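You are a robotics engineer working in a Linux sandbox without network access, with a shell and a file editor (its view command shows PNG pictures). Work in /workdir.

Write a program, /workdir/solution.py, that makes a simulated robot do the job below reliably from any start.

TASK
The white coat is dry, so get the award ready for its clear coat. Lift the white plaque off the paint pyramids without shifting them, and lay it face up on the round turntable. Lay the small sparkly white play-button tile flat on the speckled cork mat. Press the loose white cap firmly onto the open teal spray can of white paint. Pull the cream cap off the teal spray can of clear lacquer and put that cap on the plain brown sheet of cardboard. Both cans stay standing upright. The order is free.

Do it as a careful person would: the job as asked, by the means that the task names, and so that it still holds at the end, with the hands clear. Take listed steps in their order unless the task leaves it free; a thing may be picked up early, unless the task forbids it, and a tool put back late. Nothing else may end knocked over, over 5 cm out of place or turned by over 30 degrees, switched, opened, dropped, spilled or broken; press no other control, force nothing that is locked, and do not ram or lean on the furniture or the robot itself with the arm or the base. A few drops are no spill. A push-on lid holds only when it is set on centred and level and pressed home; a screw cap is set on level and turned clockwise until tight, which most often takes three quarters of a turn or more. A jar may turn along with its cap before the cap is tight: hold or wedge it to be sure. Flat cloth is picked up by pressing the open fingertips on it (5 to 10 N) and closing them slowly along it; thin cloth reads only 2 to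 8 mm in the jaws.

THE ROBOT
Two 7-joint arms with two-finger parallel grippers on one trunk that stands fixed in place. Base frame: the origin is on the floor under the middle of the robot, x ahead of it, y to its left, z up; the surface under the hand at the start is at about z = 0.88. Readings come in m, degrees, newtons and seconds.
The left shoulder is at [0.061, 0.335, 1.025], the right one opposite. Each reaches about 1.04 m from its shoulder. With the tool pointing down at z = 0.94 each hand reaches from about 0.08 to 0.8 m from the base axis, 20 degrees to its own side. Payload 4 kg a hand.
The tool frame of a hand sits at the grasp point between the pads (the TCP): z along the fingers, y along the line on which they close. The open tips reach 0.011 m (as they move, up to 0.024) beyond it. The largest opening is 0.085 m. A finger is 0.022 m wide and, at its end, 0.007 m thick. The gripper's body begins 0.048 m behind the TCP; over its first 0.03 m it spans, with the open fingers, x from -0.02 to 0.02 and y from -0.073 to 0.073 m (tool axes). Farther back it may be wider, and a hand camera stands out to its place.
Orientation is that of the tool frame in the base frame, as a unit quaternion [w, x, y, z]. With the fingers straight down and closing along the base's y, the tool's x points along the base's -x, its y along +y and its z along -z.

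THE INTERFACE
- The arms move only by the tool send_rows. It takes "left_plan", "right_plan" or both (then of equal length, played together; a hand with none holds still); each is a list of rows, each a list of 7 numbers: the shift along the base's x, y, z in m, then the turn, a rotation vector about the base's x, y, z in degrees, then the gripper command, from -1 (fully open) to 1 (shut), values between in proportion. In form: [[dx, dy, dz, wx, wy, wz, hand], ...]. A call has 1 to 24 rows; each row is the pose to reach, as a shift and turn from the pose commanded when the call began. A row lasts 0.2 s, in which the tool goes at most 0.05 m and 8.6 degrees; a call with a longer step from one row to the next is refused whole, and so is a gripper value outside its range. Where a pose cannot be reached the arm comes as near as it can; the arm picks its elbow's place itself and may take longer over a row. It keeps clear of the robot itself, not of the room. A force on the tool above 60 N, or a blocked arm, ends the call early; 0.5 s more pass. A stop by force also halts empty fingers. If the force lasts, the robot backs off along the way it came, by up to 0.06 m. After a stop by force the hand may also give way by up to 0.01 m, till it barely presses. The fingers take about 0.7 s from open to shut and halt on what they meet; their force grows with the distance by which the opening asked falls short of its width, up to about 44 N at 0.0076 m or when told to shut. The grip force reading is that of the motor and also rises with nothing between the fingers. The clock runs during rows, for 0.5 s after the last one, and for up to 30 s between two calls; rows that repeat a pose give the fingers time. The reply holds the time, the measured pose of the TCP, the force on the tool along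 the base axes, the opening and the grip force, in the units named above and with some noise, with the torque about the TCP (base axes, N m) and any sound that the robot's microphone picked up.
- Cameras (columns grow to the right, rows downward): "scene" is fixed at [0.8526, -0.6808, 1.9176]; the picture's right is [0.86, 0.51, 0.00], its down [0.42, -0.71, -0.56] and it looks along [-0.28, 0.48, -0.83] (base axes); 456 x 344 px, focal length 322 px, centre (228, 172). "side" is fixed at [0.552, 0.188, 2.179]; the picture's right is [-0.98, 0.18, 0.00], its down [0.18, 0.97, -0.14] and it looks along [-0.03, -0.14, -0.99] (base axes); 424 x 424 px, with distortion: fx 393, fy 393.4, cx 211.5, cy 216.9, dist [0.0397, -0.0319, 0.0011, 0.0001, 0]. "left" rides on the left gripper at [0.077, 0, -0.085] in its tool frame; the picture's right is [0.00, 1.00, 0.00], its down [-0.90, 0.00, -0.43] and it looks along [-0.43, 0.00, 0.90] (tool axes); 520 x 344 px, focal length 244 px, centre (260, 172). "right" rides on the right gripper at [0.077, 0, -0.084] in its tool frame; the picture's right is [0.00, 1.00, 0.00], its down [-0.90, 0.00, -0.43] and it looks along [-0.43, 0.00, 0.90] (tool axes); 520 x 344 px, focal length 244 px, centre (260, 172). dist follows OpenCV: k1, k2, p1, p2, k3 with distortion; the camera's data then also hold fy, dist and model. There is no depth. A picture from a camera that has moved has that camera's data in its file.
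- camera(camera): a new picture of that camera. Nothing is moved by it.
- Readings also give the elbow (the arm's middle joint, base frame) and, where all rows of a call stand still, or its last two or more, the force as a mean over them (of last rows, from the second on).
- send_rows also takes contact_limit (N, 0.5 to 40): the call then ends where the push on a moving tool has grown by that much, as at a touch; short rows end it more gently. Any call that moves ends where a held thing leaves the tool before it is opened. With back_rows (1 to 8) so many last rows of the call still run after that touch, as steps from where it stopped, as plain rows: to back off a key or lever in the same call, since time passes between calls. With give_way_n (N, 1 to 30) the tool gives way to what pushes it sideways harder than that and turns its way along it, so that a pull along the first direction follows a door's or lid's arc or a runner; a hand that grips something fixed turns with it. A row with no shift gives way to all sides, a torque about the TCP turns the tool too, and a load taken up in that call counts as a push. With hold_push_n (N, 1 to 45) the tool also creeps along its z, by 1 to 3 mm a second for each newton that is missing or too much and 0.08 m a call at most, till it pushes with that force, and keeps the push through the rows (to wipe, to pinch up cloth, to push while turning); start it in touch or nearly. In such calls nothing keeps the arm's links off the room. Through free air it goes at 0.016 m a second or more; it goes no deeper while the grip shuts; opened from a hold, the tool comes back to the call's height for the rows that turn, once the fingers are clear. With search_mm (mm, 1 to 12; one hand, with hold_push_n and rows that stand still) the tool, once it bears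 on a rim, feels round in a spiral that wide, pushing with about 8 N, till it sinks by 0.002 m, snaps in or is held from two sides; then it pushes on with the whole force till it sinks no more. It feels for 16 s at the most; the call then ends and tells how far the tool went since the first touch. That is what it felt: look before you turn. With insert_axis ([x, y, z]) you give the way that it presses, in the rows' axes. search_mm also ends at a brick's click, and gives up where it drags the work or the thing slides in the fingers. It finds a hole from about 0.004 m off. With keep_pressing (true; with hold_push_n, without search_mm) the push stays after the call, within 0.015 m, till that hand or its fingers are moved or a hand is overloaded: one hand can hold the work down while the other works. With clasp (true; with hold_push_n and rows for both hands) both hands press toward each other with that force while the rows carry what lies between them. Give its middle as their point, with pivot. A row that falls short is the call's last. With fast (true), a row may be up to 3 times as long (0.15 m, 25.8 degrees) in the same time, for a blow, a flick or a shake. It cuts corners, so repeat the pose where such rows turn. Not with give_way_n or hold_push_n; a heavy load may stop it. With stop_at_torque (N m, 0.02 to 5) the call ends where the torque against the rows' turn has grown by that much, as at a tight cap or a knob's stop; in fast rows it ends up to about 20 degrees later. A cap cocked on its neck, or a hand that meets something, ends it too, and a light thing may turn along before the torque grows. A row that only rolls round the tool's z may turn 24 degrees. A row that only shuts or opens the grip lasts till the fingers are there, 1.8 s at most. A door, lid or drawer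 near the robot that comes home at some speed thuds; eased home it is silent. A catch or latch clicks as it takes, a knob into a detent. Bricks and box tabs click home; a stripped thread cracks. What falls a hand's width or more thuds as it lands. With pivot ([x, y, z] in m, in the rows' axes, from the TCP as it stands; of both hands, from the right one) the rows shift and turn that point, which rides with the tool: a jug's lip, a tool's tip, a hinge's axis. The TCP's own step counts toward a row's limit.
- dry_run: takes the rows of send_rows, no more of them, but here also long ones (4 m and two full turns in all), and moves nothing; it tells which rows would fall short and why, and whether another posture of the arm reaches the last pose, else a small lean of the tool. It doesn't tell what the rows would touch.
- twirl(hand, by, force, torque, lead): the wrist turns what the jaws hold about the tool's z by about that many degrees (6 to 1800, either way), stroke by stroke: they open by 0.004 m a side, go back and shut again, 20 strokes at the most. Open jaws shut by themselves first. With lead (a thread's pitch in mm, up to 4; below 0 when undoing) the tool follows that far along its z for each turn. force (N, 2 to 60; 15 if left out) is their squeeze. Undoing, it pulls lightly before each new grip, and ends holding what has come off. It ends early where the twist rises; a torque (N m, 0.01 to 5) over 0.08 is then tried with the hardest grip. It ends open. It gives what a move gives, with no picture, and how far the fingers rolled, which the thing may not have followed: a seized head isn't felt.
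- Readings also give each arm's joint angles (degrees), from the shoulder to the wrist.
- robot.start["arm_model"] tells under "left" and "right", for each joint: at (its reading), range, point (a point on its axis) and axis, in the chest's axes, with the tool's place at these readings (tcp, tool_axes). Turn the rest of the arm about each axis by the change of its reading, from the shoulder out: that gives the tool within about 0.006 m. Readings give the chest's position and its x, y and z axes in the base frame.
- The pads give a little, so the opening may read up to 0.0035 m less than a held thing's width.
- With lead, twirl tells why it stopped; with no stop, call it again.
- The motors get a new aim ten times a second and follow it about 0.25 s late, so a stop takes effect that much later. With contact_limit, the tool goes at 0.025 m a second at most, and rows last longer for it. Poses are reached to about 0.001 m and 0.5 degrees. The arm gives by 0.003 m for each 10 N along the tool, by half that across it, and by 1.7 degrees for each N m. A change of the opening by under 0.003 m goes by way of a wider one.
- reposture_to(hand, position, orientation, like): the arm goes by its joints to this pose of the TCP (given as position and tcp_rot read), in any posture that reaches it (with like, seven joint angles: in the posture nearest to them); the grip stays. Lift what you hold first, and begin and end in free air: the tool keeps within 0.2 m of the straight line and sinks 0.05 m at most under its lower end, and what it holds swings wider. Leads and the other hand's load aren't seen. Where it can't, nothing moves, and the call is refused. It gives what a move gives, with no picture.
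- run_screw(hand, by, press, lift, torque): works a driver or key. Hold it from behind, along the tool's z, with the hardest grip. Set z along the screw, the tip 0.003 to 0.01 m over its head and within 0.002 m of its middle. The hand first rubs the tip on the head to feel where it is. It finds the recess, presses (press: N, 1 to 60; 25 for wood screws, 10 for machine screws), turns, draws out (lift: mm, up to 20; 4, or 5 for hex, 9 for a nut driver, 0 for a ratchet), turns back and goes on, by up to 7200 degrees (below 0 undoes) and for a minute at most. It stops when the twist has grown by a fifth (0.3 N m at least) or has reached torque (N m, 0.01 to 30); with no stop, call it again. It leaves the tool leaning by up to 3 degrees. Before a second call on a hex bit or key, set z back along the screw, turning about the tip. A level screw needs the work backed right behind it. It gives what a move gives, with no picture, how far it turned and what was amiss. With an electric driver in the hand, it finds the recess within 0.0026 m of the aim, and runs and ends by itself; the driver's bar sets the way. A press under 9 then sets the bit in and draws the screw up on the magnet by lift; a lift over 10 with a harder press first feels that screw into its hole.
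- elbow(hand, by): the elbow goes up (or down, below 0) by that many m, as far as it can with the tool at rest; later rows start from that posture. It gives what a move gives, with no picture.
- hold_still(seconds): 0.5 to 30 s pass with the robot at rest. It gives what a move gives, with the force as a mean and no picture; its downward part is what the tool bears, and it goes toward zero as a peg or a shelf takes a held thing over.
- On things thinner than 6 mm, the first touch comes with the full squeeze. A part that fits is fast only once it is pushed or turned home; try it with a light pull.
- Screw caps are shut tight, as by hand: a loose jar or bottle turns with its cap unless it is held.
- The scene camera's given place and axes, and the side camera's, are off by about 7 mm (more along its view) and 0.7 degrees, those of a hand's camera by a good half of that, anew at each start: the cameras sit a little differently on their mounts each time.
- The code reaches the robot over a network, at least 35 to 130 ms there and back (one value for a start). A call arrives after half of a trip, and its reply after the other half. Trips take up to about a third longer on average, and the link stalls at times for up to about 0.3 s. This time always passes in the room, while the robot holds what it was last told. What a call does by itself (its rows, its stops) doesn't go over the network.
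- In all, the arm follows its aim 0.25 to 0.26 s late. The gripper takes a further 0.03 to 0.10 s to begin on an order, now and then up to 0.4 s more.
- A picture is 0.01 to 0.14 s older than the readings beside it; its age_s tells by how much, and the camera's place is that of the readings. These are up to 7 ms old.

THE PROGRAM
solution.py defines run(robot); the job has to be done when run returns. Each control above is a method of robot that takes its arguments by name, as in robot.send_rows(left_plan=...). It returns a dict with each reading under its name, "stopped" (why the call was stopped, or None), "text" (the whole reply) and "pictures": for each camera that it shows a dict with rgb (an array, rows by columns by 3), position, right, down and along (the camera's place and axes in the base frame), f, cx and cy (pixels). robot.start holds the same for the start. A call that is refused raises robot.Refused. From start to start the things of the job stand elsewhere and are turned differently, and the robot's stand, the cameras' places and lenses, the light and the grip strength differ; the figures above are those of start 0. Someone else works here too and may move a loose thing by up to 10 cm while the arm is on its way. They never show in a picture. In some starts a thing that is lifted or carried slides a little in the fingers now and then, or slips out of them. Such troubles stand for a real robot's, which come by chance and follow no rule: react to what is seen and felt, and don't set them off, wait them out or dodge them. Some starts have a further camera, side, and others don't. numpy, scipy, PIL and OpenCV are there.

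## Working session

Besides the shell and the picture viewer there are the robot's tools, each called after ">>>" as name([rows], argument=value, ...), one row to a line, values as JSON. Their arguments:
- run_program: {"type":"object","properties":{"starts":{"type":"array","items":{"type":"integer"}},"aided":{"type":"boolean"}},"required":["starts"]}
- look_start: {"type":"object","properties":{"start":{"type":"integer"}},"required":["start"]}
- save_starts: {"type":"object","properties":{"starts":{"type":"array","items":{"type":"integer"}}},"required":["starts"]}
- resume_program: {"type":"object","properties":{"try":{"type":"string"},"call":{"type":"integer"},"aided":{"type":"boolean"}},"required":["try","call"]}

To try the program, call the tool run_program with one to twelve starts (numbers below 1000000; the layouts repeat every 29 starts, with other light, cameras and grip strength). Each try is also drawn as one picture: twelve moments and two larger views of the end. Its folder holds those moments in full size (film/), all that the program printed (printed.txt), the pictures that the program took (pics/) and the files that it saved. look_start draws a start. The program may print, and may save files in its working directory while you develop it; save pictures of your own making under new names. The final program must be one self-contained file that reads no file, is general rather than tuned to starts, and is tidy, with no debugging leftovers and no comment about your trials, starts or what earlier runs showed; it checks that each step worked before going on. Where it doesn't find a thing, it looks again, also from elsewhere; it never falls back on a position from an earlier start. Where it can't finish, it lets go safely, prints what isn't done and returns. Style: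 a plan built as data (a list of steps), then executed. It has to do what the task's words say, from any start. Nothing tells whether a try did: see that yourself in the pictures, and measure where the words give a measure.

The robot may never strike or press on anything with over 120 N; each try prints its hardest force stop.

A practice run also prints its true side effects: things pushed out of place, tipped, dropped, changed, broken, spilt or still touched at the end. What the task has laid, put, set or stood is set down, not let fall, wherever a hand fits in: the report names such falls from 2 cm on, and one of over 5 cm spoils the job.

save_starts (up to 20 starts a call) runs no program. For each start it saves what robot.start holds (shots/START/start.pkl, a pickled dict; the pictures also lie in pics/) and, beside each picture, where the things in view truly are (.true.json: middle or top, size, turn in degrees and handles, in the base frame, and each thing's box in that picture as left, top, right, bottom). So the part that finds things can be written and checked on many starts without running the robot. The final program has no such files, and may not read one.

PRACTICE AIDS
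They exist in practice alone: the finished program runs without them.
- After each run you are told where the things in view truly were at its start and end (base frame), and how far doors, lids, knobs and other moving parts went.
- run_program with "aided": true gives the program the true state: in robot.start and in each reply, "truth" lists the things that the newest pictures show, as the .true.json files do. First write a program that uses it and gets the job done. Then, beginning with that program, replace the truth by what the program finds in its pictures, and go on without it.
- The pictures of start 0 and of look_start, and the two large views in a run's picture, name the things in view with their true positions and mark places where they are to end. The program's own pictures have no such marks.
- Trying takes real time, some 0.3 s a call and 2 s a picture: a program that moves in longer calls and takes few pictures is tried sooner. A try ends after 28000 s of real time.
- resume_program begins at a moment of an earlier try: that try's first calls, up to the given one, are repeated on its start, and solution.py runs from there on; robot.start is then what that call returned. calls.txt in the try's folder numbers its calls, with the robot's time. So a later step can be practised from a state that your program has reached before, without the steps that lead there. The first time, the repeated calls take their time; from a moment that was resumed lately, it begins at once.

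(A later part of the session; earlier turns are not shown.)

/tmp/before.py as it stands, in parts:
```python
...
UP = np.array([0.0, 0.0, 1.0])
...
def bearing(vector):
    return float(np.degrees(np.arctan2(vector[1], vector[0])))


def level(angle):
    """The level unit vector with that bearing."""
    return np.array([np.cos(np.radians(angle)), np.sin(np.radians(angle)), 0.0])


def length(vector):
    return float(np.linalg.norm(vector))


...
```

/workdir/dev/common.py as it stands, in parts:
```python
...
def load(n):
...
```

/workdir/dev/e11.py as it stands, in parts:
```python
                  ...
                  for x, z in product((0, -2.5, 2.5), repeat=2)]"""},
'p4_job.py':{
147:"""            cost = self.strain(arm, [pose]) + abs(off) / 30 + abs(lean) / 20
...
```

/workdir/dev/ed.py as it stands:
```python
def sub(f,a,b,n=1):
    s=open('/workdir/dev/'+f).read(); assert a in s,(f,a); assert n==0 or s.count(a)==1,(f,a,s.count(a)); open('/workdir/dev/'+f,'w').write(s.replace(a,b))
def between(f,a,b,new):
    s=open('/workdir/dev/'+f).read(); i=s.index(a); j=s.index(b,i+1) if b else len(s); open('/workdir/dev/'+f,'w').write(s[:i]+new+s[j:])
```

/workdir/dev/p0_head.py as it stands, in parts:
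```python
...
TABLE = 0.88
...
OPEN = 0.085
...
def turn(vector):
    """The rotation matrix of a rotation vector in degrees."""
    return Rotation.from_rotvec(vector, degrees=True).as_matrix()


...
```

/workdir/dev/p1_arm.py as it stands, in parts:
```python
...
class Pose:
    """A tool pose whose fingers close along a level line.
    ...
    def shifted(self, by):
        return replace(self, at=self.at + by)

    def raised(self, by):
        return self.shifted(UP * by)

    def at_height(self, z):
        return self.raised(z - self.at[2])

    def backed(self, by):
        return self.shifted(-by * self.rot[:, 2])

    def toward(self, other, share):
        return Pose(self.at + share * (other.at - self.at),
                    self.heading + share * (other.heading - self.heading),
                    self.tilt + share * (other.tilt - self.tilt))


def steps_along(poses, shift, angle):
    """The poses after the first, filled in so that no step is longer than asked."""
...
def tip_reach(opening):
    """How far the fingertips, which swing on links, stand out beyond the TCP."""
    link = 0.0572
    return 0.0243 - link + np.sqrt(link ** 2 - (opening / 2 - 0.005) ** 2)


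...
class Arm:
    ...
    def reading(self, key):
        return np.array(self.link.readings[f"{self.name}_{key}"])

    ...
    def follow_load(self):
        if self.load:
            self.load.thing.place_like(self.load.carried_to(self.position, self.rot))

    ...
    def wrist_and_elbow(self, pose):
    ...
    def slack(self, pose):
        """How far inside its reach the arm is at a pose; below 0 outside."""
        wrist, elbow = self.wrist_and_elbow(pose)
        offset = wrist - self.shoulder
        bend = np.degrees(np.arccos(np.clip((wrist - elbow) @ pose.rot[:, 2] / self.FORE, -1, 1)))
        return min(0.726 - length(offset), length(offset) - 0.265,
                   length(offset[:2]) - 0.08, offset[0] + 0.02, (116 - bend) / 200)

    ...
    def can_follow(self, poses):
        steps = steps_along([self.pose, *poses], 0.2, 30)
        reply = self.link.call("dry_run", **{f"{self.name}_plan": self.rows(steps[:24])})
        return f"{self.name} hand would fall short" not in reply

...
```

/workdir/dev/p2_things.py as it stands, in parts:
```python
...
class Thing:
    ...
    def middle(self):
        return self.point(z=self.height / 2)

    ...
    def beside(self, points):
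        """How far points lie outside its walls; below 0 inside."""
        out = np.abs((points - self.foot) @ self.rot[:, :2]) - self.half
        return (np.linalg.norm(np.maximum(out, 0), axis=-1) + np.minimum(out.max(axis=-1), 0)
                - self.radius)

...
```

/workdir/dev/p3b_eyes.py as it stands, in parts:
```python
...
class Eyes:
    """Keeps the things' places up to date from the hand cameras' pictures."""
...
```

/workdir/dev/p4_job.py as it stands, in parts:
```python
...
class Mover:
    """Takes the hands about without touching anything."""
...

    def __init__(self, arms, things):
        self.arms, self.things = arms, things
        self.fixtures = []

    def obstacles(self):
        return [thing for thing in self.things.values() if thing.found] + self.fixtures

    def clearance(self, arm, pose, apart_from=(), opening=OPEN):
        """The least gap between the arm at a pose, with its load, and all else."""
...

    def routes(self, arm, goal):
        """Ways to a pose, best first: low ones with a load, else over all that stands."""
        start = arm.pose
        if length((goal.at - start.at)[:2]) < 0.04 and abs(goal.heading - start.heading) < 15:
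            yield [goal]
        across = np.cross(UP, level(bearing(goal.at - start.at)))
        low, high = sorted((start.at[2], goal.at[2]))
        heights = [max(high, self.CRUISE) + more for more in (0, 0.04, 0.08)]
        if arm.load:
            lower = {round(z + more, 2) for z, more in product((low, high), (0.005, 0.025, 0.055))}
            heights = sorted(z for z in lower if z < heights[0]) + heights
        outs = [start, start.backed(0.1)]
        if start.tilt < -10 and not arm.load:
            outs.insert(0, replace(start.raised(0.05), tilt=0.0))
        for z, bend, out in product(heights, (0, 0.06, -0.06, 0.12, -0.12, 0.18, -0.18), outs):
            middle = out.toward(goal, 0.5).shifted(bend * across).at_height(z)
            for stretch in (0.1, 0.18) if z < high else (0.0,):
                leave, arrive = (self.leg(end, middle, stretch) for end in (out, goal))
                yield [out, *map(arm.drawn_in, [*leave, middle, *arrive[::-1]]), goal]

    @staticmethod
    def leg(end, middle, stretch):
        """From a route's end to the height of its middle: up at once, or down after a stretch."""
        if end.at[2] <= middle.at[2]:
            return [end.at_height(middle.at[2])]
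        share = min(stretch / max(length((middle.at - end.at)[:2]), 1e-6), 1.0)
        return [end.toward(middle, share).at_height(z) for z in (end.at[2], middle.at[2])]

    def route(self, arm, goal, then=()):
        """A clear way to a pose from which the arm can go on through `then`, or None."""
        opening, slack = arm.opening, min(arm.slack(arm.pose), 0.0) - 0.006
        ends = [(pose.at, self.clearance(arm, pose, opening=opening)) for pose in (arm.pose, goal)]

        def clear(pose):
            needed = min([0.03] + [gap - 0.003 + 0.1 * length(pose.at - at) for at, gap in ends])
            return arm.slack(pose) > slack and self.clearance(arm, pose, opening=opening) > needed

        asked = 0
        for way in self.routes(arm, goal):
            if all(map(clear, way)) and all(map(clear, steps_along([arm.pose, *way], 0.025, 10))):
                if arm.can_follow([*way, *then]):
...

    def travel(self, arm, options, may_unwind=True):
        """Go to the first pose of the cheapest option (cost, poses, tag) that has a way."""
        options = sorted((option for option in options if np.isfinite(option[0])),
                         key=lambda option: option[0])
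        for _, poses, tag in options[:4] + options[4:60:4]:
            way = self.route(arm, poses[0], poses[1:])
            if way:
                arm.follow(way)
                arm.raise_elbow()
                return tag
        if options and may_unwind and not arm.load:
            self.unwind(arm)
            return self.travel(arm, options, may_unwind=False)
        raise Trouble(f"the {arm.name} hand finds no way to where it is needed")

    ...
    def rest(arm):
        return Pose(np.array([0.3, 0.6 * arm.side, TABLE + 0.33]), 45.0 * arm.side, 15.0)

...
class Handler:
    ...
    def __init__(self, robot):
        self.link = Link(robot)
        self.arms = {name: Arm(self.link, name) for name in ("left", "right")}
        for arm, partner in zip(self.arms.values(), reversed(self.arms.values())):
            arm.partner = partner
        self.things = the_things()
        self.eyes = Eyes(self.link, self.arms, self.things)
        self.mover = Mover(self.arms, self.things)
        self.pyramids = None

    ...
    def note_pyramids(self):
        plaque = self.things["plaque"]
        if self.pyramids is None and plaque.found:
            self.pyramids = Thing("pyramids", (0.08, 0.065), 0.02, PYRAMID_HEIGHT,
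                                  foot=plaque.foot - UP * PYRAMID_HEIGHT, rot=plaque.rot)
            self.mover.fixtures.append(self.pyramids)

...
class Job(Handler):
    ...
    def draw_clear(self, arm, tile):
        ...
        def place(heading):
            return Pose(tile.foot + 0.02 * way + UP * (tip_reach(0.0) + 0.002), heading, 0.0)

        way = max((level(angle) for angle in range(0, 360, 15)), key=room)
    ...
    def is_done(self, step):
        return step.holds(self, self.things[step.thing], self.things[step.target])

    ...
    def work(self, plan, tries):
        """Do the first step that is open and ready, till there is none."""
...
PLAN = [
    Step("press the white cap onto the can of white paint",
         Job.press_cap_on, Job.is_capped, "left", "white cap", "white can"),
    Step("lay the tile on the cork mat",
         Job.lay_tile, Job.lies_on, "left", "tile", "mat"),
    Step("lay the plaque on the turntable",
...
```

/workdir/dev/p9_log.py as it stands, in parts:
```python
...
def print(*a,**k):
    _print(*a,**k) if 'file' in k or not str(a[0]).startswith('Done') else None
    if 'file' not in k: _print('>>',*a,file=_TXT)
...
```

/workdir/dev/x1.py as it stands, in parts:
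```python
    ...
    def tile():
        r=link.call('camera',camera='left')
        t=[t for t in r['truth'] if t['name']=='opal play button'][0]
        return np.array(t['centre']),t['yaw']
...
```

```bash
cd /workdir/dev; python3 - <<'E'
from ed import *
sub('p4_job.py','''            return Pose(tile.foot + 0.02 * way + UP * (tip_reach(0.0) + 0.002), heading, 0.0)
''','''            pose = Pose(tile.foot + 0.02 * way, heading, 0.0)
            return pose.at_height(tile.bottom + 0.002 + tip_reach(0.0))
''')
E
ls ../shots/0 ../shots/0/pics; python3 -c "
import json;d=json.load(open('/workdir/shots/0/pics/'+[f for f in __import__('os').listdir('/workdir/shots/0/pics') if 'scene' in f and 'true' in f][0]));print(type(d), d if isinstance(d,dict) and len(d)<3 else (d[:2] if isinstance(d,list) else list(d)))" | cut -c1-900
```

```text
../shots/0:
pics
start.pkl

../shots/0/pics:
000_left.json
000_left.png
000_left.true.json
000_right.json
000_right.png
000_right.true.json
000_scene.json
000_scene.png
000_scene.true.json
000_side.json
000_side.png
000_side.true.json
<class 'dict'> {'time_s': 0.0, 'things': [{'name': 'painted plaque', 'centre': [0.589, -0.023, 0.936], 'size': [0.146, 0.178, 0.019], 'yaw': -90.0, 'tilt': 0, 'foot_top_z': [0.927, 0.946], 'box': [224, 138, 285, 188]}, {'name': 'turntable', 'top': [0.46, -0.25, 0.909], 'size': [0.17, 0.17], 'yaw': -90.0}, {'name': 'opal play button', 'centre': [0.39, 0.07, 0.883], 'size': [0.09, 0.065, 0.006], 'yaw': -90.0, 'tilt': 0, 'foot_top_z': [0.88, 0.886], 'box': [210, 124, 234, 145]}, {'name': 'cork mat', 'top': [0.437, 0.451, 0.885], 'size': [0.22, 0.21], 'yaw': 84.0}, {'name': 'white paint spray can', 'centre': [0.705, 0.265, 0.97], 'size': [0.066, 0.066, 0.181], 'yaw': -105.0, 'tilt': 0, 'foot_top_z': [0.88, 1.061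], 'box': [302, 98, 327, 138]}, {'name': 'lacquer spray can', 'centre': [0.848, -0.271, 0.97], 'size': [0.066, 0.066, 0.181], 'yaw': 62.0, 'tilt': 0, 'foot_top_z': [0.88, 1.061], 'box
```

```bash
cd /workdir/dev; cat > t16.py <<'E'
# offline: load routes on all layouts, with a perfect robot
import sys,json,glob,pickle
for f in('p0_head.py','p1_arm.py','p2_things.py','p3_eyes.py','p3b_eyes.py','p4_job.py'): exec(compile(open('/workdir/dev/'+f).read(),f,'exec'))
NAMES={'painted plaque':'plaque','turntable plate':'turntable','opal play button':'tile','cork mat':'mat','white paint spray can':'white can','lacquer spray can':'lacquer can','cardboard scrap':'cardboard'}
class R:
    class Refused(Exception): pass
def layout(s):
    out={}
    for k in (s,s+29):
      for f in sorted(glob.glob(f'/workdir/shots/{k}/pics/*.true.json')):
        for t in json.load(open(f))['things']:
            n=NAMES.get(t['name'])
            if t['name']=='spray can cap' and t['centre'][1]>-0.09 and t['centre'][2]<0.95: n='white cap'
            if n and 'centre' in t: out.setdefault(n,t)
            if n=='mat' and 'top' in t: out.setdefault(n,dict(t,centre=t['top']))
    return out
Arm.position=property(lambda s:s.pose.at if hasattr(s,'pose') else s.reading('position'))
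_rot=Arm.rot; Arm.rot=property(lambda s:s.pose.rot if hasattr(s,'pose') else _rot.fget(s))
Arm.opening=property(lambda s:getattr(s,'op',OPEN))
_rd=Arm.reading; Arm.reading=lambda s,k:s.wrist_and_elbow(s.pose)[1] if k=='elbow' else np.array([0,0,0,80,0,80,0.]) if k=='joint angles' else _rd(s,k)
Arm.can_follow=lambda s,p:True
PATH=[]
def send(s,steps,**o):
    for p in steps:
        s.pose=p; s.follow_load()
        if s.load: PATH.append((s.load.thing.name,s.load.thing.middle.copy(),s.load.thing.bottom))
    return dict(stopped='touch' if o.get('contact_limit') in(5.0,22.0) and s.load else None,heard='snap')
Arm.send=send
def grip(s,w): s.op=w; return True
Arm.grip=grip
def so(s,o): s.op=o; s.asked_opening=o
Arm.set_opening=so
Arm.lost_load=lambda s:False
Arm.reposture=lambda s,p:setattr(s,'pose',p)
Eyes.look=lambda s,a,t:setattr(a,'op',a.op if a.load else a.asked_opening) or True
Eyes.look_in_hand=lambda s,a:None
def setup(s):
    r=R(); r.start=pickle.load(open(f'/workdir/shots/{s}/start.pkl','rb')); j=Job(r); T=layout(s)
    for n,t in T.items():
        th=j.things[n]; th.found=True; th.foot=np.array([*t['centre'][:2],th.foot[2]]); th.rot=turn(UP*(t.get('yaw',0)+(90 if n=='plaque' else 0)))
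    tt=j.things['turntable']; tt.foot=j.things['plaque'].foot*(1,1,0)+(-0.129,-0.227,TABLE); tt.found=True
    j.eyes.table_edge=tt.foot[0]-0.14; j.note_pyramids()
    for a in j.arms.values(): a.pose=Mover.rest(a)
    return j
if __name__=='__main__':
  for s in eval(sys.argv[1]):
    j=setup(s); PATH.clear(); miss=[n for n,t in j.things.items() if not t.found and n!='cream cap']
    if miss: print(s,'missing',miss); continue
    j.work(PLAN,Counter()); out=''
    for n,tg in(('white cap',None),('tile','mat'),('plaque','turntable'),('cream cap','cardboard'),('lacquer can',None)):
        P=[p for p in PATH if p[0]==n]
        if not P: continue
        M=np.array([p[1] for p in P]); B=np.array([p[2] for p in P]); over=''
        if tg: over=' over %.3f'%(max(B[j.things[tg].beside(M)<0.03],default=9)-j.things[tg].top)
        out+=f' | {n[:6]} edge {M[:,0].min()-j.eyes.table_edge:.2f} hi {B.max()-TABLE:.3f} L {np.linalg.norm(np.diff(M,axis=0),axis=1).sum():.2f}{over}'
    print(s,out,[st.text for st in PLAN if not j.is_done(st)] or '',flush=True)
E
(timeout 550 python3 t16.py "range(0,29,2)" > o1.txt 2>&1 &) ; timeout 550 python3 t16.py "range(1,29,2)" > o2.txt 2>&1; sleep 15; sort -n o1.txt o2.txt | cut -c1-260
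```

```text
0  | white  edge 0.12 hi 0.216 L 0.58 | tile edge 0.07 hi 0.022 L 0.43 over 0.017 | plaque edge 0.14 hi 0.160 L 0.59 over 0.034 | cream  edge 0.11 hi 0.304 L 0.93 over 0.036 
1  | white  edge 0.12 hi 0.216 L 0.56 | tile edge 0.10 hi 0.022 L 0.40 over 0.017 | plaque edge 0.14 hi 0.083 L 0.36 over 0.055 | cream  edge 0.22 hi 0.312 L 0.89 over 0.036 
2  | white  edge 0.12 hi 0.216 L 0.66 | tile edge 0.09 hi 0.022 L 0.35 over 0.017 | plaque edge 0.14 hi 0.084 L 0.36 over 0.056 | cream  edge 0.16 hi 0.265 L 0.80 over 0.264 
3  | white  edge 0.12 hi 0.216 L 0.56 | tile edge 0.14 hi 0.022 L 0.38 over 0.017 | plaque edge 0.14 hi 0.084 L 0.36 over 0.056 | cream  edge 0.24 hi 0.312 L 0.80 over 0.036 
4  | white  edge 0.12 hi 0.216 L 0.59 | tile edge 0.04 hi 0.022 L 0.45 over 0.017 | plaque edge 0.14 hi 0.085 L 0.36 over 0.057 | cream  edge 0.14 hi 0.312 L 0.69 over 0.311 
5  | white  edge 0.12 hi 0.216 L 0.60 | tile edge 0.10 hi 0.022 L 0.36 over 0.017 | plaque edge 0.14 hi 0.082 L 0.38 over 0.054 | cream  edge 0.08 hi 0.312 L 1.00 over 0.036 
6  | white  edge 0.11 hi 0.216 L 0.52 | tile edge 0.06 hi 0.022 L 0.46 over 0.017 | plaque edge 0.14 hi 0.084 L 0.36 over 0.056 | cream  edge 0.17 hi 0.312 L 0.98 over 0.036 
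7  | white  edge 0.12 hi 0.216 L 0.66 | tile edge 0.05 hi 0.022 L 0.39 over 0.017 | plaque edge 0.14 hi 0.084 L 0.36 over 0.056 | cream  edge 0.14 hi 0.312 L 0.66 over 0.311 
8  | white  edge 0.07 hi 0.216 L 0.62 | tile edge 0.03 hi 0.022 L 0.55 over 0.017 | plaque edge 0.14 hi 0.165 L 0.60 over 0.035 | cream  edge 0.19 hi 0.312 L 0.73 over 0.311 | lacque edge 0.39 hi 0.012 L 0.32 
9  | white  edge 0.12 hi 0.216 L 0.58 | tile edge 0.09 hi 0.022 L 0.47 over 0.017 | plaque edge 0.14 hi 0.085 L 0.36 over 0.057 | cream  edge 0.17 hi 0.312 L 0.78 over 0.036 | lacque edge 0.45 hi 0.012 L 0.25 
10  | white  edge 0.11 hi 0.216 L 0.74 | tile edge 0.11 hi 0.022 L 0.34 over 0.017 | plaque edge 0.14 hi 0.085 L 0.36 over 0.057 | cream  edge 0.11 hi 0.312 L 0.68 over 0.311 | lacque edge 0.34 hi 0.012 L 0.27 
11  | white  edge 0.12 hi 0.216 L 0.59 | tile edge 0.07 hi 0.022 L 0.44 over 0.017 | plaque edge 0.14 hi 0.082 L 0.36 over 0.054 | cream  edge 0.15 hi 0.312 L 0.79 over 0.086 
12  | white  edge 0.12 hi 0.216 L 0.66 | tile edge 0.04 hi 0.022 L 0.38 over 0.017 | plaque edge 0.14 hi 0.082 L 0.38 over 0.054 | cream  edge 0.13 hi 0.312 L 0.98 over 0.036 
13  | white  edge 0.12 hi 0.216 L 0.64 | tile edge 0.10 hi 0.022 L 0.40 over 0.017 | plaque edge 0.14 hi 0.165 L 0.60 over 0.035 | cream  edge 0.13 hi 0.312 L 0.83 over 0.036 
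14  | white  edge 0.04 hi 0.216 L 0.70 | tile edge 0.06 hi 0.237 L 0.98 over 0.232 | plaque edge 0.14 hi 0.084 L 0.39 over 0.056 | cream  edge 0.28 hi 0.312 L 0.94 over 0.036 
15  | white  edge 0.12 hi 0.216 L 0.61 | tile edge 0.06 hi 0.022 L 0.37 over 0.017 | plaque edge 0.14 hi 0.085 L 0.36 over 0.057 | cream  edge 0.16 hi 0.312 L 1.02 over 0.036 
16  | white  edge 0.12 hi 0.216 L 0.71 | tile edge 0.09 hi 0.022 L 0.53 over 0.017 | plaque edge 0.14 hi 0.082 L 0.36 over 0.054 | cream  edge 0.10 hi 0.312 L 0.95 over 0.036 
17  | white  edge 0.12 hi 0.216 L 0.59 | tile edge 0.09 hi 0.022 L 0.41 over 0.017 | plaque edge 0.14 hi 0.084 L 0.36 over 0.056 | cream  edge 0.13 hi 0.312 L 0.69 over 0.311 
18  | white  edge 0.12 hi 0.216 L 0.61 | tile edge 0.10 hi 0.022 L 0.35 over 0.017 | plaque edge 0.14 hi 0.084 L 0.36 over 0.056 | cream  edge 0.10 hi 0.312 L 0.74 over 0.311 | lacque edge 0.34 hi 0.012 L 0.30 
19  | white  edge 0.12 hi 0.216 L 0.61 | tile edge 0.07 hi 0.022 L 0.36 over 0.017 | plaque edge 0.14 hi 0.084 L 0.36 over 0.056 | cream  edge 0.12 hi 0.312 L 0.75 over 0.036 | lacque edge 0.31 hi 0.012 L 0.19 
20  | white  edge 0.09 hi 0.216 L 0.69 | tile edge 0.10 hi 0.022 L 0.39 over 0.017 | plaque edge 0.14 hi 0.082 L 0.36 over 0.054 | cream  edge 0.17 hi 0.312 L 0.79 over 0.036 
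21  | white  edge 0.12 hi 0.216 L 0.62 | tile edge 0.09 hi 0.022 L 0.45 over 0.017 | plaque edge 0.14 hi 0.085 L 0.36 over 0.057 | cream  edge 0.24 hi 0.312 L 0.85 over 0.036 
22  | white  edge 0.11 hi 0.216 L 0.73 | tile edge 0.06 hi 0.022 L 0.44 over 0.017 | plaque edge 0.14 hi 0.165 L 0.60 over 0.035 | cream  edge 0.25 hi 0.312 L 0.74 over 0.036 
23  | white  edge 0.12 hi 0.216 L 0.57 | tile edge 0.08 hi 0.022 L 0.37 over 0.017 | plaque edge 0.14 hi 0.085 L 0.36 over 0.057 | cream  edge 0.10 hi 0.312 L 0.75 over 0.311 | lacque edge 0.33 hi 0.012 L 0.26 
24  | white  edge 0.12 hi 0.216 L 0.68 | tile edge 0.10 hi 0.022 L 0.46 over 0.017 | plaque edge 0.14 hi 0.084 L 0.36 over 0.056 | cream  edge 0.22 hi 0.312 L 0.73 over 0.311 
25  | white  edge 0.12 hi 0.216 L 0.62 | tile edge 0.08 hi 0.022 L 0.39 over 0.017 | plaque edge 0.14 hi 0.084 L 0.36 over 0.056 | cream  edge 0.12 hi 0.265 L 0.88 over 0.264 
26  | white  edge 0.12 hi 0.216 L 0.58 | tile edge 0.11 hi 0.022 L 0.32 over 0.017 | plaque edge 0.14 hi 0.160 L 0.59 over 0.034 | cream  edge 0.13 hi 0.312 L 0.75 over 0.036 | lacque edge 0.26 hi 0.012 L 0.37 
27  | white  edge 0.12 hi 0.216 L 0.62 | tile edge 0.06 hi 0.022 L 0.39 over 0.017 | plaque edge 0.14 hi 0.160 L 0.59 over 0.034 | cream  edge 0.10 hi 0.312 L 0.66 over 0.311 
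28  | white  edge 0.11 hi 0.216 L 0.70 | tile edge 0.04 hi 0.022 L 0.46 over 0.017 | plaque edge 0.14 hi 0.085 L 0.36 over 0.057 | cream  edge 0.21 hi 0.312 L 0.79 over 0.036 | lacque edge 0.37 hi 0.012 L 0.39 
```

```bash
cd /workdir/dev; for f in ../runs/02[12]_*/trace.txt; do s=$(echo $f | grep -o "start[0-9]*" | cut -c6-); echo $s L$((s%29)) $(grep "go<travel<carry<lay<lay_plaque" $f | grep -o " n[0-9]* p[^]]*] h[-0-9]* t[-0-9]*" | tr -d '\n' | sed 's/p\[[0-9.]*, [-0-9.]*,//g') "|" $(grep "go<travel<carry<lay<lay_cap" $f | grep -o " n[0-9]* p[^]]*]" | tr -d '\n' | sed 's/p\[[0-9.]*, [-0-9.]*,//g'); done
cat > t17.py <<'E'
exec(open('t16.py').read().split("if __name__")[0])
_route=Mover.route
def route(self,arm,goal,then=()):
    w=_route(self,arm,goal,then)
    if arm.load and arm.load.thing.name==sys.argv[2]:
        print('from',arm.pose,'goal',goal); print('way',w and [(p.at.round(3).tolist(),round(p.heading),round(p.tilt)) for p in w])
        for k,way in zip(range(6),self.routes(arm,goal)):
            S=steps_along([arm.pose,*way],0.025,10); print(k,'z',round(way[len(way)//2].at[2],3),'slack',[round(arm.slack(p),3) for p in S][::2],'clear',[round(self.clearance(arm,p,opening=arm.opening),3) for p in S])
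    return w
Mover.route=route
np.set_printoptions(legacy='1.25')
j=setup(int(sys.argv[1])); j.work(PLAN,Counter())
E
python3 t17.py 0 plaque | cut -c1-420; python3 t17.py 14 tile | cut -c1-420
```

```text
100 L13 n20 0.9699] h90 t16 n1 0.965] h90 t16 | n20 0.9496] n8 0.9457]
103 L16 n12 0.9651] h90 t24 | n20 0.9495] n12 0.9436]
106 L19 n12 0.9651] h90 t8 | n20 0.9486] n3 0.9443]
112 L25 n12 0.9653] h90 t8 | n20 1.1495] n7 0.9431]
113 L26 n20 0.9696] h90 t24 n1 0.9651] h90 t24 | n20 0.9493] n5 0.9453]
114 L27 n20 0.9711] h90 t24 n1 0.9661] h90 t24 | n20 0.9498] n1 0.9424]
115 L28 n12 0.9633] h90 t-0 | n20 0.9496] n6 0.9453]
19 L19 n12 0.964] h90 t8 | n20 0.9496] n3 0.944]
86 L28 n12 0.9621] h90 t-0 | n20 0.9511] n6 0.9464]
88 L1 n12 0.9629] h90 t16 | n20 0.9495] n9 0.9465]
95 L8 n20 0.9682] h90 t24 n1 0.9652] h90 t24 | n20 0.9512] n4 0.9481]
96 L9 n12 0.9638] h90 t-0 | n20 0.9474] n7 0.9427] n1 0.9438]
115 L28 n12 0.9633] h90 t0 | n20 0.9502] n6 0.9454]
119 L3 n12 0.9664] h90 t8 | n20 0.9492] n7 0.9437]
124 L8 n20 0.9705] h90 t24 n1 0.9653] h90 t24 | n20 0.9508] n4 0.9446]
125 L9 n12 0.9651] h90 t0 | n20 0.9499] n6 0.9456]
131 L15 n12 0.9642] h90 t0 | n20 0.9499] n14 0.9444]
133 L17 n12 0.9654] h90 t8 | n20 0.9495] n5 0.9451]
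135 L19 n12 0.9664] h90 t8 | n20 0.9497] n3 0.9454]
139 L23 n12 0.9609] h90 t0 | n20 0.9501] n5 0.9453]
142 L26 n20 0.9712] h90 t24 n1 0.9677] h90 t24 | n20 0.9506] n5 0.944]
143 L27 n20 0.9716] h90 t24 n1 0.9684] h90 t24 | n20 0.9498] n1 0.9451]
144 L28 n12 0.9622] h90 t0 | n20 0.9503] n6 0.9462]
173 L28 n12 0.9626] h90 t0 | n20 0.9498] n6 0.9437]
from Pose(at=array([ 0.6615    , -0.02788084,  0.97660628]), heading=90.0, tilt=24.0) goal Pose(at=array([ 0.5325    , -0.25488084,  0.96560628]), heading=90.0, tilt=24.0)
way [([0.662, -0.069, 1.068], 90, 24), ([0.701, -0.221, 1.068], 90, 24), ([0.701, -0.221, 0.97], 90, 24), ([0.701, -0.221, 0.97], 90, 24), ([0.532, -0.255, 0.97], 90, 24), ([0.532, -0.255, 0.966], 90, 24)]
0 z 0.97 slack [0.073, 0.105, 0.122, 0.14, 0.163, 0.183, 0.2] clear [0.022, 0.022, 0.022, 0.022, 0.015, 0.015, 0.015, 0.015, 0.015, 0.02, 0.034, 0.034, 0.034, 0.03]
1 z 0.97 slack [0.071, 0.099, 0.125, 0.14, 0.163, 0.183, 0.2] clear [0.022, 0.022, 0.022, 0.022, 0.022, 0.022, 0.015, 0.015, 0.015, 0.02, 0.034, 0.034, 0.034, 0.03]
2 z 0.97 slack [0.051, 0.037, 0.045, 0.075, 0.102, 0.124, 0.142, 0.167, 0.19, 0.202] clear [0.045, 0.068, 0.091, 0.113, 0.113, 0.113, 0.113, 0.113, 0.089, 0.064, 0.04, 0.015, 0.015, 0.015, 0.02, 0.034, 0.034, 0.034, 0.03]
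3 z 0.97 slack [0.051, 0.037, 0.043, 0.071, 0.097, 0.121, 0.142, 0.167, 0.19, 0.202] clear [0.045, 0.068, 0.091, 0.113, 0.113, 0.113, 0.113, 0.113, 0.113, 0.089, 0.064, 0.04, 0.015, 0.015, 0.02, 0.034, 0.034, 0.034, 0.03]
4 z 0.97 slack [0.065, 0.079, 0.087, 0.094, 0.131, 0.167, 0.2] clear [0.022, 0.022, 0.022, 0.022, 0.015, 0.015, 0.015, 0.015, 0.02, 0.031, 0.034, 0.034, 0.034, 0.03]
5 z 0.97 slack [0.064, 0.078, 0.088, 0.094, 0.131, 0.167, 0.2] clear [0.022, 0.022, 0.022, 0.022, 0.022, 0.022, 0.015, 0.015, 0.02, 0.031, 0.034, 0.034, 0.034, 0.03]
from Pose(at=array([0.328    , 0.086    , 0.9120007]), heading=16.999999999999986, tilt=0.0) goal Pose(at=array([0.372    , 0.585    , 0.9150007]), heading=16.999999999999986, tilt=0.0)
way [([0.328, 0.086, 0.912], 17, 0), ([0.328, 0.086, 1.135], 17, 0), ([0.35, 0.336, 1.135], 17, 0), ([0.372, 0.585, 1.135], 17, 0), ([0.372, 0.585, 0.915], 17, 0)]
0 z 0.92 slack [0.153, 0.131, 0.112, 0.099, 0.091, 0.088, 0.091, 0.1, 0.115, 0.134, 0.157, 0.183] clear [0.066, 0.075, 0.075, 0.052, 0.03, 0.008, -0.014, -0.031, -0.034, -0.051, -0.054, -0.042, -0.049, -0.029, -0.006, 0.017, 0.039, 0.062, 0.085, 0.107, 0.13, 0.153, 0.176, 0.176]
1 z 0.92 slack [0.162, 0.19, 0.191, 0.165, 0.142, 0.121, 0.105, 0.094, 0.089, 0.089, 0.095, 0.107, 0.124, 0.145, 0.17, 0.181] clear [0.066, 0.07, 0.08, 0.092, 0.081, 0.071, 0.066, 0.066, 0.075, 0.075, 0.052, 0.03, 0.008, -0.014, -0.031, -0.034, -0.051, -0.054, -0.042, -0.049, -0.029, -0.006, 0.017, 0.039, 0.062, 0.085, 0.107, 0.13, 0.153, 0.176, 0.176]
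2 z 0.92 slack [0.153, 0.123, 0.096, 0.074, 0.056, 0.045, 0.049, 0.067, 0.091, 0.118, 0.149, 0.183] clear [0.066, 0.08, 0.074, 0.051, 0.028, 0.006, -0.014, -0.03, -0.053, -0.05, -0.031, -0.022, -0.005, 0.005, 0.014, 0.028, 0.046, 0.066, 0.087, 0.109, 0.131, 0.153, 0.176, 0.176]
3 z 0.92 slack [0.162, 0.19, 0.191, 0.165, 0.138, 0.109, 0.084, 0.064, 0.05, 0.042, 0.057, 0.078, 0.104, 0.133, 0.166, 0.181] clear [0.066, 0.07, 0.08, 0.092, 0.081, 0.071, 0.066, 0.066, 0.08, 0.074, 0.051, 0.028, 0.006, -0.014, -0.03, -0.053, -0.05, -0.031, -0.022, -0.005, 0.005, 0.014, 0.028, 0.046, 0.066, 0.087, 0.109, 0.131, 0.153, 0.176, 0.176]
4 z 0.92 slack [0.153, 0.139, 0.129, 0.125, 0.127, 0.134, 0.137, 0.136, 0.14, 0.15, 0.164, 0.183] clear [0.066, 0.07, 0.076, 0.052, 0.029, 0.005, -0.018, -0.041, -0.047, -0.051, -0.049, -0.034, -0.026, -0.005, 0.007, 0.024, 0.043, 0.064, 0.086, 0.108, 0.13, 0.153, 0.176, 0.176]
5 z 0.92 slack [0.162, 0.19, 0.191, 0.165, 0.146, 0.133, 0.127, 0.125, 0.13, 0.139, 0.136, 0.137, 0.144, 0.156, 0.173, 0.181] clear [0.066, 0.07, 0.08, 0.092, 0.081, 0.071, 0.066, 0.066, 0.07, 0.076, 0.052, 0.029, 0.005, -0.018, -0.041, -0.047, -0.051, -0.049, -0.034, -0.026, -0.005, 0.007, 0.024, 0.043, 0.064, 0.086, 0.108, 0.13, 0.153, 0.176, 0.176]
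```

```bash
cd /workdir/dev; python3 - <<'E'
from ed import *
between('p4_job.py','    def routes(self','    def travel(self','''    def routes(self, arm, goal):
        """Ways to a pose: over all that stands and, with a load, also low ones."""
        start = arm.pose
        if length((goal.at - start.at)[:2]) < 0.04 and abs(goal.heading - start.heading) < 15:
            yield [goal]
        across = np.cross(UP, level(bearing(goal.at - start.at)))
        low, high = sorted((start.at[2], goal.at[2]))
        heights = [max(high, self.CRUISE) + more for more in (0, 0.04, 0.08)]
        outs, stretches = [start, start.backed(0.1)], [0.0]
        if arm.load:
            rises = product((low, high), (0.005, 0.025, 0.055, 0.09))
            heights += sorted({round(z + rise, 2) for z, rise in rises if z + rise < heights[0]})
            outs[1] = start.shifted(-0.12 * level(start.heading))
            stretches += [0.1, 0.16]
        elif start.tilt < -10:
            outs.insert(0, replace(start.raised(0.05), tilt=0.0))
        bends = (0, 0.06, -0.06, 0.12, -0.12, 0.18, -0.18)
        for z, bend, out, stretch in product(heights, bends, outs, stretches):
            middle = out.toward(goal, 0.5).shifted(bend * across).at_height(z)
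            leave, arrive = (self.leg(end, middle, stretch) for end in (out, goal))
            yield [out, *map(arm.drawn_in, [*leave, middle, *arrive[::-1]]), goal]

    @staticmethod
    def leg(end, middle, stretch):
        """From a route's end, after a level stretch, to the height of its middle."""
        share = min(stretch / max(length((middle.at - end.at)[:2]), 1e-6), 1.0)
        heights = (end.at[2], middle.at[2]) if stretch else (middle.at[2],)
        return [end.toward(middle, share).at_height(z) for z in heights]

    @staticmethod
    def hazard(poses):
        """A cost for carrying a thing along a way, which grows with its length and its height."""
        points = np.array([pose.at for pose in poses])
        heights = (points[1:, 2] + points[:-1, 2]) / 2 - TABLE
        return np.linalg.norm(np.diff(points, axis=0), axis=1) @ heights

    def route(self, arm, goal, then=()):
        """A clear way to a pose from which the arm can go on through `then`, or None."""
        opening, slack = arm.opening, min(arm.slack(arm.pose), 0.0) - 0.006
        ends = [(pose.at, self.clearance(arm, pose, opening=opening)) for pose in (arm.pose, goal)]

        def clear(pose):
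            needed = min([0.03] + [gap - 0.003 + 0.1 * length(pose.at - at) for at, gap in ends])
            return arm.slack(pose) > slack and self.clearance(arm, pose, opening=opening) > needed

        ways, asked = self.routes(arm, goal), 0
        if arm.load:
            brink = min(self.eyes.table_edge + 0.09, arm.pose.at[0], goal.at[0]) - 0.01
            ways = sorted((way for way in ways if all(pose.at[0] > brink for pose in way)),
                          key=lambda way: self.hazard([arm.pose, *way]))
        for way in ways:
            if all(map(clear, way)) and all(map(clear, steps_along([arm.pose, *way], 0.025, 10))):
                if arm.can_follow([*way, *then]):
                    return way
                asked += 1
                if asked == 3:
                    break
        return None

''')
sub('p4_job.py','''    def __init__(self, arms, things):
        self.arms, self.things = arms, things
        self.fixtures = []

    def obstacles(self):
        return [thing for thing in self.things.values() if thing.found] + self.fixtures
''','''    def __init__(self, eyes):
        self.eyes, self.fixtures = eyes, []

    def obstacles(self):
        return [thing for thing in self.eyes.things.values() if thing.found] + self.fixtures
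''')
sub('p4_job.py','Mover(self.arms, self.things)','Mover(self.eyes)')
E
sed -n '/^class Mover/,/^# -----.*handling/p' p4_job.py | grep -n "self.arms\|self.things"
(time timeout 550 python3 t16.py "range(0,29,2)" > o1.txt 2>&1 &) ; timeout 550 python3 t16.py "range(1,29,2)" > o2.txt 2>&1; sleep 15; sort -n o1.txt o2.txt | cut -c1-260
```

```text
0  | white  edge 0.12 hi 0.216 L 0.58 | tile edge 0.07 hi 0.022 L 0.43 over 0.017 | plaque edge 0.14 hi 0.082 L 0.36 over 0.054 | cream  edge 0.11 hi 0.265 L 0.83 over 0.264 
1  | white  edge 0.12 hi 0.216 L 0.56 | tile edge 0.08 hi 0.022 L 0.41 over 0.017 | plaque edge 0.14 hi 0.083 L 0.36 over 0.055 | cream  edge 0.22 hi 0.265 L 0.77 over 0.264 
2  | white  edge 0.12 hi 0.216 L 0.66 | tile edge 0.09 hi 0.022 L 0.35 over 0.017 | plaque edge 0.14 hi 0.084 L 0.36 over 0.056 | cream  edge 0.16 hi 0.265 L 0.80 over 0.264 
3  | white  edge 0.12 hi 0.216 L 0.56 | tile edge 0.14 hi 0.022 L 0.38 over 0.012 | plaque edge 0.14 hi 0.084 L 0.36 over 0.056 | cream  edge 0.24 hi 0.265 L 0.71 over 0.264 
4  | white  edge 0.12 hi 0.216 L 0.59 | tile edge 0.04 hi 0.022 L 0.45 over 0.012 | plaque edge 0.14 hi 0.085 L 0.36 over 0.057 | cream  edge 0.14 hi 0.265 L 0.55 over 0.264 
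5  | white  edge 0.12 hi 0.216 L 0.60 | tile edge 0.10 hi 0.022 L 0.36 over 0.012 | plaque edge 0.14 hi 0.082 L 0.38 over 0.054 | cream  edge 0.08 hi 0.265 L 0.85 over 0.264 
6  | white  edge 0.11 hi 0.216 L 0.52 | tile edge 0.06 hi 0.022 L 0.46 over 0.017 | plaque edge 0.14 hi 0.084 L 0.36 over 0.056 | cream  edge 0.17 hi 0.265 L 0.88 over 0.264 
7  | white  edge 0.12 hi 0.216 L 0.66 | tile edge 0.05 hi 0.022 L 0.39 over 0.017 | plaque edge 0.14 hi 0.084 L 0.36 over 0.056 | cream  edge 0.14 hi 0.265 L 0.58 over 0.264 
8  | white  edge 0.12 hi 0.219 L 0.47 | tile edge 0.03 hi 0.022 L 0.55 over 0.012 | plaque edge 0.14 hi 0.083 L 0.36 over 0.055 | cream  edge 0.19 hi 0.265 L 0.62 over 0.264 | lacque edge 0.39 hi 0.012 L 0.32 
9  | white  edge 0.12 hi 0.216 L 0.58 | tile edge 0.09 hi 0.022 L 0.47 over 0.012 | plaque edge 0.14 hi 0.085 L 0.36 over 0.057 | cream  edge 0.17 hi 0.265 L 0.69 over 0.264 | lacque edge 0.45 hi 0.012 L 0.25 
10  | white  edge 0.12 hi 0.216 L 0.54 | tile edge 0.11 hi 0.022 L 0.34 over 0.012 | plaque edge 0.14 hi 0.085 L 0.36 over 0.057 | cream  edge 0.11 hi 0.265 L 0.61 over 0.264 | lacque edge 0.34 hi 0.012 L 0.27 
11  | white  edge 0.12 hi 0.216 L 0.59 | tile edge 0.07 hi 0.022 L 0.44 over 0.017 | plaque edge 0.14 hi 0.082 L 0.36 over 0.054 | cream  edge 0.15 hi 0.265 L 0.64 over 0.264 
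12  | white  edge 0.12 hi 0.216 L 0.66 | tile edge 0.04 hi 0.022 L 0.38 over 0.012 | plaque edge 0.14 hi 0.082 L 0.38 over 0.054 | cream  edge 0.13 hi 0.265 L 0.85 over 0.264 
13  | white  edge 0.12 hi 0.216 L 0.64 | tile edge 0.10 hi 0.022 L 0.40 over 0.012 | plaque edge 0.14 hi 0.083 L 0.36 over 0.055 | cream  edge 0.13 hi 0.265 L 0.73 over 0.264 
14  | white  edge 0.03 hi 0.219 L 0.65 | tile edge 0.06 hi 0.237 L 1.09 over 0.232 | plaque edge 0.14 hi 0.084 L 0.39 over 0.056 | cream  edge 0.28 hi 0.265 L 0.85 over 0.264 
15  | white  edge 0.12 hi 0.219 L 0.46 | tile edge 0.06 hi 0.022 L 0.37 over 0.017 | plaque edge 0.14 hi 0.085 L 0.36 over 0.057 | cream  edge 0.16 hi 0.265 L 0.91 over 0.264 
16  | white  edge 0.12 hi 0.216 L 0.71 | tile edge 0.09 hi 0.022 L 0.53 over 0.012 | plaque edge 0.14 hi 0.082 L 0.36 over 0.054 | cream  edge 0.10 hi 0.265 L 0.84 over 0.264 
17  | white  edge 0.12 hi 0.216 L 0.59 | tile edge 0.09 hi 0.022 L 0.41 over 0.012 | plaque edge 0.14 hi 0.084 L 0.36 over 0.056 | cream  edge 0.13 hi 0.265 L 0.56 over 0.264 
18  | white  edge 0.12 hi 0.219 L 0.46 | tile edge 0.10 hi 0.022 L 0.35 over 0.017 | plaque edge 0.14 hi 0.084 L 0.36 over 0.056 | cream  edge 0.10 hi 0.265 L 0.63 over 0.264 | lacque edge 0.34 hi 0.012 L 0.30 
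19  | white  edge 0.12 hi 0.216 L 0.61 | tile edge 0.07 hi 0.022 L 0.36 over 0.012 | plaque edge 0.14 hi 0.084 L 0.36 over 0.056 | cream  edge 0.12 hi 0.265 L 0.61 over 0.264 | lacque edge 0.31 hi 0.012 L 0.19 
20  | white  edge 0.12 hi 0.216 L 0.53 | tile edge 0.10 hi 0.022 L 0.39 over 0.012 | plaque edge 0.14 hi 0.082 L 0.36 over 0.054 | cream  edge 0.17 hi 0.265 L 0.69 over 0.264 
21  | white  edge 0.12 hi 0.219 L 0.47 | tile edge 0.09 hi 0.022 L 0.45 over 0.012 | plaque edge 0.14 hi 0.085 L 0.36 over 0.057 | cream  edge 0.36 hi 0.265 L 0.60 over 0.264 
22  | white  edge 0.12 hi 0.216 L 0.57 | tile edge 0.06 hi 0.022 L 0.44 over 0.012 | plaque edge 0.14 hi 0.083 L 0.36 over 0.055 | cream  edge 0.25 hi 0.265 L 0.59 over 0.264 
23  | white  edge 0.12 hi 0.216 L 0.57 | tile edge 0.08 hi 0.022 L 0.37 over 0.012 | plaque edge 0.14 hi 0.085 L 0.36 over 0.057 | cream  edge 0.10 hi 0.265 L 0.64 over 0.264 | lacque edge 0.33 hi 0.012 L 0.26 
24  | white  edge 0.12 hi 0.216 L 0.71 | tile edge 0.10 hi 0.022 L 0.46 over 0.017 | plaque edge 0.14 hi 0.084 L 0.36 over 0.056 | cream  edge 0.22 hi 0.265 L 0.64 over 0.264 
25  | white  edge 0.12 hi 0.219 L 0.48 | tile edge 0.08 hi 0.022 L 0.39 over 0.012 | plaque edge 0.14 hi 0.084 L 0.36 over 0.056 | cream  edge 0.12 hi 0.265 L 0.88 over 0.264 
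26  | white  edge 0.12 hi 0.216 L 0.58 | tile edge 0.11 hi 0.022 L 0.32 over 0.017 | plaque edge 0.14 hi 0.082 L 0.36 over 0.054 | cream  edge 0.14 hi 0.265 L 0.59 over 0.264 | lacque edge 0.26 hi 0.012 L 0.37 
27  | white  edge 0.12 hi 0.219 L 0.47 | tile edge 0.06 hi 0.022 L 0.39 over 0.017 | plaque edge 0.14 hi 0.082 L 0.36 over 0.054 | cream  edge 0.10 hi 0.265 L 0.59 over 0.264 
28  | white  edge 0.12 hi 0.219 L 0.45 | tile edge 0.04 hi 0.022 L 0.46 over 0.012 | plaque edge 0.14 hi 0.085 L 0.36 over 0.057 | cream  edge 0.21 hi 0.265 L 0.63 over 0.264 | lacque edge 0.37 hi 0.012 L 0.39 
real	1m48.660s
user	1m47.803s
sys	0m0.114s
```

```bash
cd /workdir/dev; python3 - <<'E'
from ed import *
sub('p4_job.py','''        """From a route's end, after a level stretch, to the height of its middle."""''','''        """From a route's end, after a gently rising stretch, to the height of its middle."""''')
sub('p4_job.py','''        heights = (end.at[2], middle.at[2]) if stretch else (middle.at[2],)
''','''        heights = (end.at[2] + 0.1 * stretch, middle.at[2]) if stretch else (middle.at[2],)
''')
E
(time timeout 550 python3 t16.py "range(0,29,2)" > o1.txt 2>&1 &) ; timeout 550 python3 t16.py "range(1,29,2)" > o2.txt 2>&1; sleep 15; sort -n o1.txt o2.txt | cut -c1-260 | sed 's/| plaque edge 0.14 hi 0.08. L 0.3. over 0.05.//'
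```

```text
0  | white  edge 0.12 hi 0.226 L 0.59 | tile edge 0.07 hi 0.027 L 0.43 over 0.022  | cream  edge 0.11 hi 0.235 L 0.77 over 0.040 
1  | white  edge 0.12 hi 0.226 L 0.56 | tile edge 0.08 hi 0.027 L 0.40 over 0.022  | cream  edge 0.22 hi 0.241 L 0.69 over 0.056 
2  | white  edge 0.12 hi 0.226 L 0.68 | tile edge 0.09 hi 0.027 L 0.34 over 0.022  | cream  edge 0.16 hi 0.241 L 0.76 over 0.041 
3  | white  edge 0.12 hi 0.226 L 0.56 | tile edge 0.14 hi 0.027 L 0.38 over 0.022  | cream  edge 0.24 hi 0.235 L 0.65 over 0.086 
4  | white  edge 0.12 hi 0.226 L 0.59 | tile edge 0.04 hi 0.027 L 0.44 over 0.022  | cream  edge 0.14 hi 0.241 L 0.70 over 0.237 
5  | white  edge 0.12 hi 0.226 L 0.60 | tile edge 0.10 hi 0.027 L 0.35 over 0.022  | cream  edge 0.08 hi 0.241 L 0.81 over 0.043 
6  | white  edge 0.12 hi 0.219 L 0.47 | tile edge 0.06 hi 0.027 L 0.45 over 0.022  | cream  edge 0.17 hi 0.241 L 0.82 over 0.043 
7  | white  edge 0.12 hi 0.226 L 0.68 | tile edge 0.05 hi 0.027 L 0.38 over 0.022  | cream  edge 0.14 hi 0.235 L 0.54 over 0.234 
8  | white  edge 0.12 hi 0.219 L 0.47 | tile edge 0.03 hi 0.027 L 0.55 over 0.022  | cream  edge 0.19 hi 0.235 L 0.54 over 0.234 | lacque edge 0.39 hi 0.012 L 0.32 
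9  | white  edge 0.12 hi 0.226 L 0.58 | tile edge 0.09 hi 0.027 L 0.46 over 0.022  | cream  edge 0.17 hi 0.241 L 0.61 over 0.043 | lacque edge 0.45 hi 0.012 L 0.25 
10  | white  edge 0.12 hi 0.226 L 0.54 | tile edge 0.11 hi 0.027 L 0.34 over 0.022  | cream  edge 0.11 hi 0.235 L 0.53 over 0.234 | lacque edge 0.34 hi 0.012 L 0.27 
11  | white  edge 0.12 hi 0.226 L 0.59 | tile edge 0.07 hi 0.027 L 0.44 over 0.022  | cream  edge 0.15 hi 0.235 L 0.56 over 0.224 
12  | white  edge 0.12 hi 0.216 L 0.66 | tile edge 0.04 hi 0.027 L 0.37 over 0.022  | cream  edge 0.13 hi 0.241 L 0.81 over 0.041 
13  | white  edge 0.12 hi 0.226 L 0.65 | tile edge 0.10 hi 0.027 L 0.39 over 0.022  | cream  edge 0.13 hi 0.241 L 0.65 over 0.043 
14  | white  edge 0.03 hi 0.219 L 0.65 | tile edge 0.06 hi 0.237 L 1.07 over 0.232  | cream  edge 0.28 hi 0.241 L 0.79 over 0.043 
15  | white  edge 0.12 hi 0.219 L 0.46 | tile edge 0.06 hi 0.027 L 0.36 over 0.022  | cream  edge 0.16 hi 0.241 L 0.86 over 0.041 
16  | white  edge 0.12 hi 0.226 L 0.73 | tile edge 0.09 hi 0.027 L 0.52 over 0.022  | cream  edge 0.10 hi 0.241 L 0.79 over 0.046 
17  | white  edge 0.12 hi 0.226 L 0.59 | tile edge 0.09 hi 0.027 L 0.40 over 0.022  | cream  edge 0.13 hi 0.235 L 0.52 over 0.234 
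18  | white  edge 0.12 hi 0.219 L 0.46 | tile edge 0.10 hi 0.027 L 0.35 over 0.022  | cream  edge 0.10 hi 0.235 L 0.56 over 0.234 | lacque edge 0.34 hi 0.012 L 0.30 
19  | white  edge 0.12 hi 0.226 L 0.61 | tile edge 0.07 hi 0.027 L 0.38 over 0.022  | cream  edge 0.12 hi 0.241 L 0.56 over 0.240 | lacque edge 0.31 hi 0.012 L 0.19 
20  | white  edge 0.12 hi 0.226 L 0.53 | tile edge 0.10 hi 0.027 L 0.38 over 0.022  | cream  edge 0.17 hi 0.241 L 0.61 over 0.043 
21  | white  edge 0.12 hi 0.219 L 0.47 | tile edge 0.09 hi 0.027 L 0.45 over 0.022  | cream  edge 0.25 hi 0.241 L 0.63 over 0.043 
22  | white  edge 0.12 hi 0.232 L 0.53 | tile edge 0.06 hi 0.027 L 0.43 over 0.022  | cream  edge 0.25 hi 0.241 L 0.54 over 0.240 
23  | white  edge 0.12 hi 0.226 L 0.57 | tile edge 0.08 hi 0.027 L 0.37 over 0.022  | cream  edge 0.10 hi 0.235 L 0.56 over 0.234 | lacque edge 0.33 hi 0.012 L 0.26 
24  | white  edge 0.12 hi 0.226 L 0.72 | tile edge 0.10 hi 0.027 L 0.45 over 0.022  | cream  edge 0.22 hi 0.235 L 0.58 over 0.086 
25  | white  edge 0.12 hi 0.219 L 0.48 | tile edge 0.08 hi 0.027 L 0.38 over 0.022  | cream  edge 0.12 hi 0.241 L 0.83 over 0.043 
26  | white  edge 0.12 hi 0.226 L 0.58 | tile edge 0.11 hi 0.027 L 0.32 over 0.022  | cream  edge 0.14 hi 0.241 L 0.55 over 0.240 | lacque edge 0.26 hi 0.012 L 0.37 
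27  | white  edge 0.12 hi 0.219 L 0.47 | tile edge 0.06 hi 0.027 L 0.39 over 0.022  | cream  edge 0.10 hi 0.235 L 0.54 over 0.234 
28  | white  edge 0.12 hi 0.219 L 0.45 | tile edge 0.04 hi 0.027 L 0.46 over 0.022  | cream  edge 0.21 hi 0.235 L 0.55 over 0.224 | lacque edge 0.37 hi 0.012 L 0.39 
real	1m22.308s
user	1m21.516s
sys	0m0.092s
```

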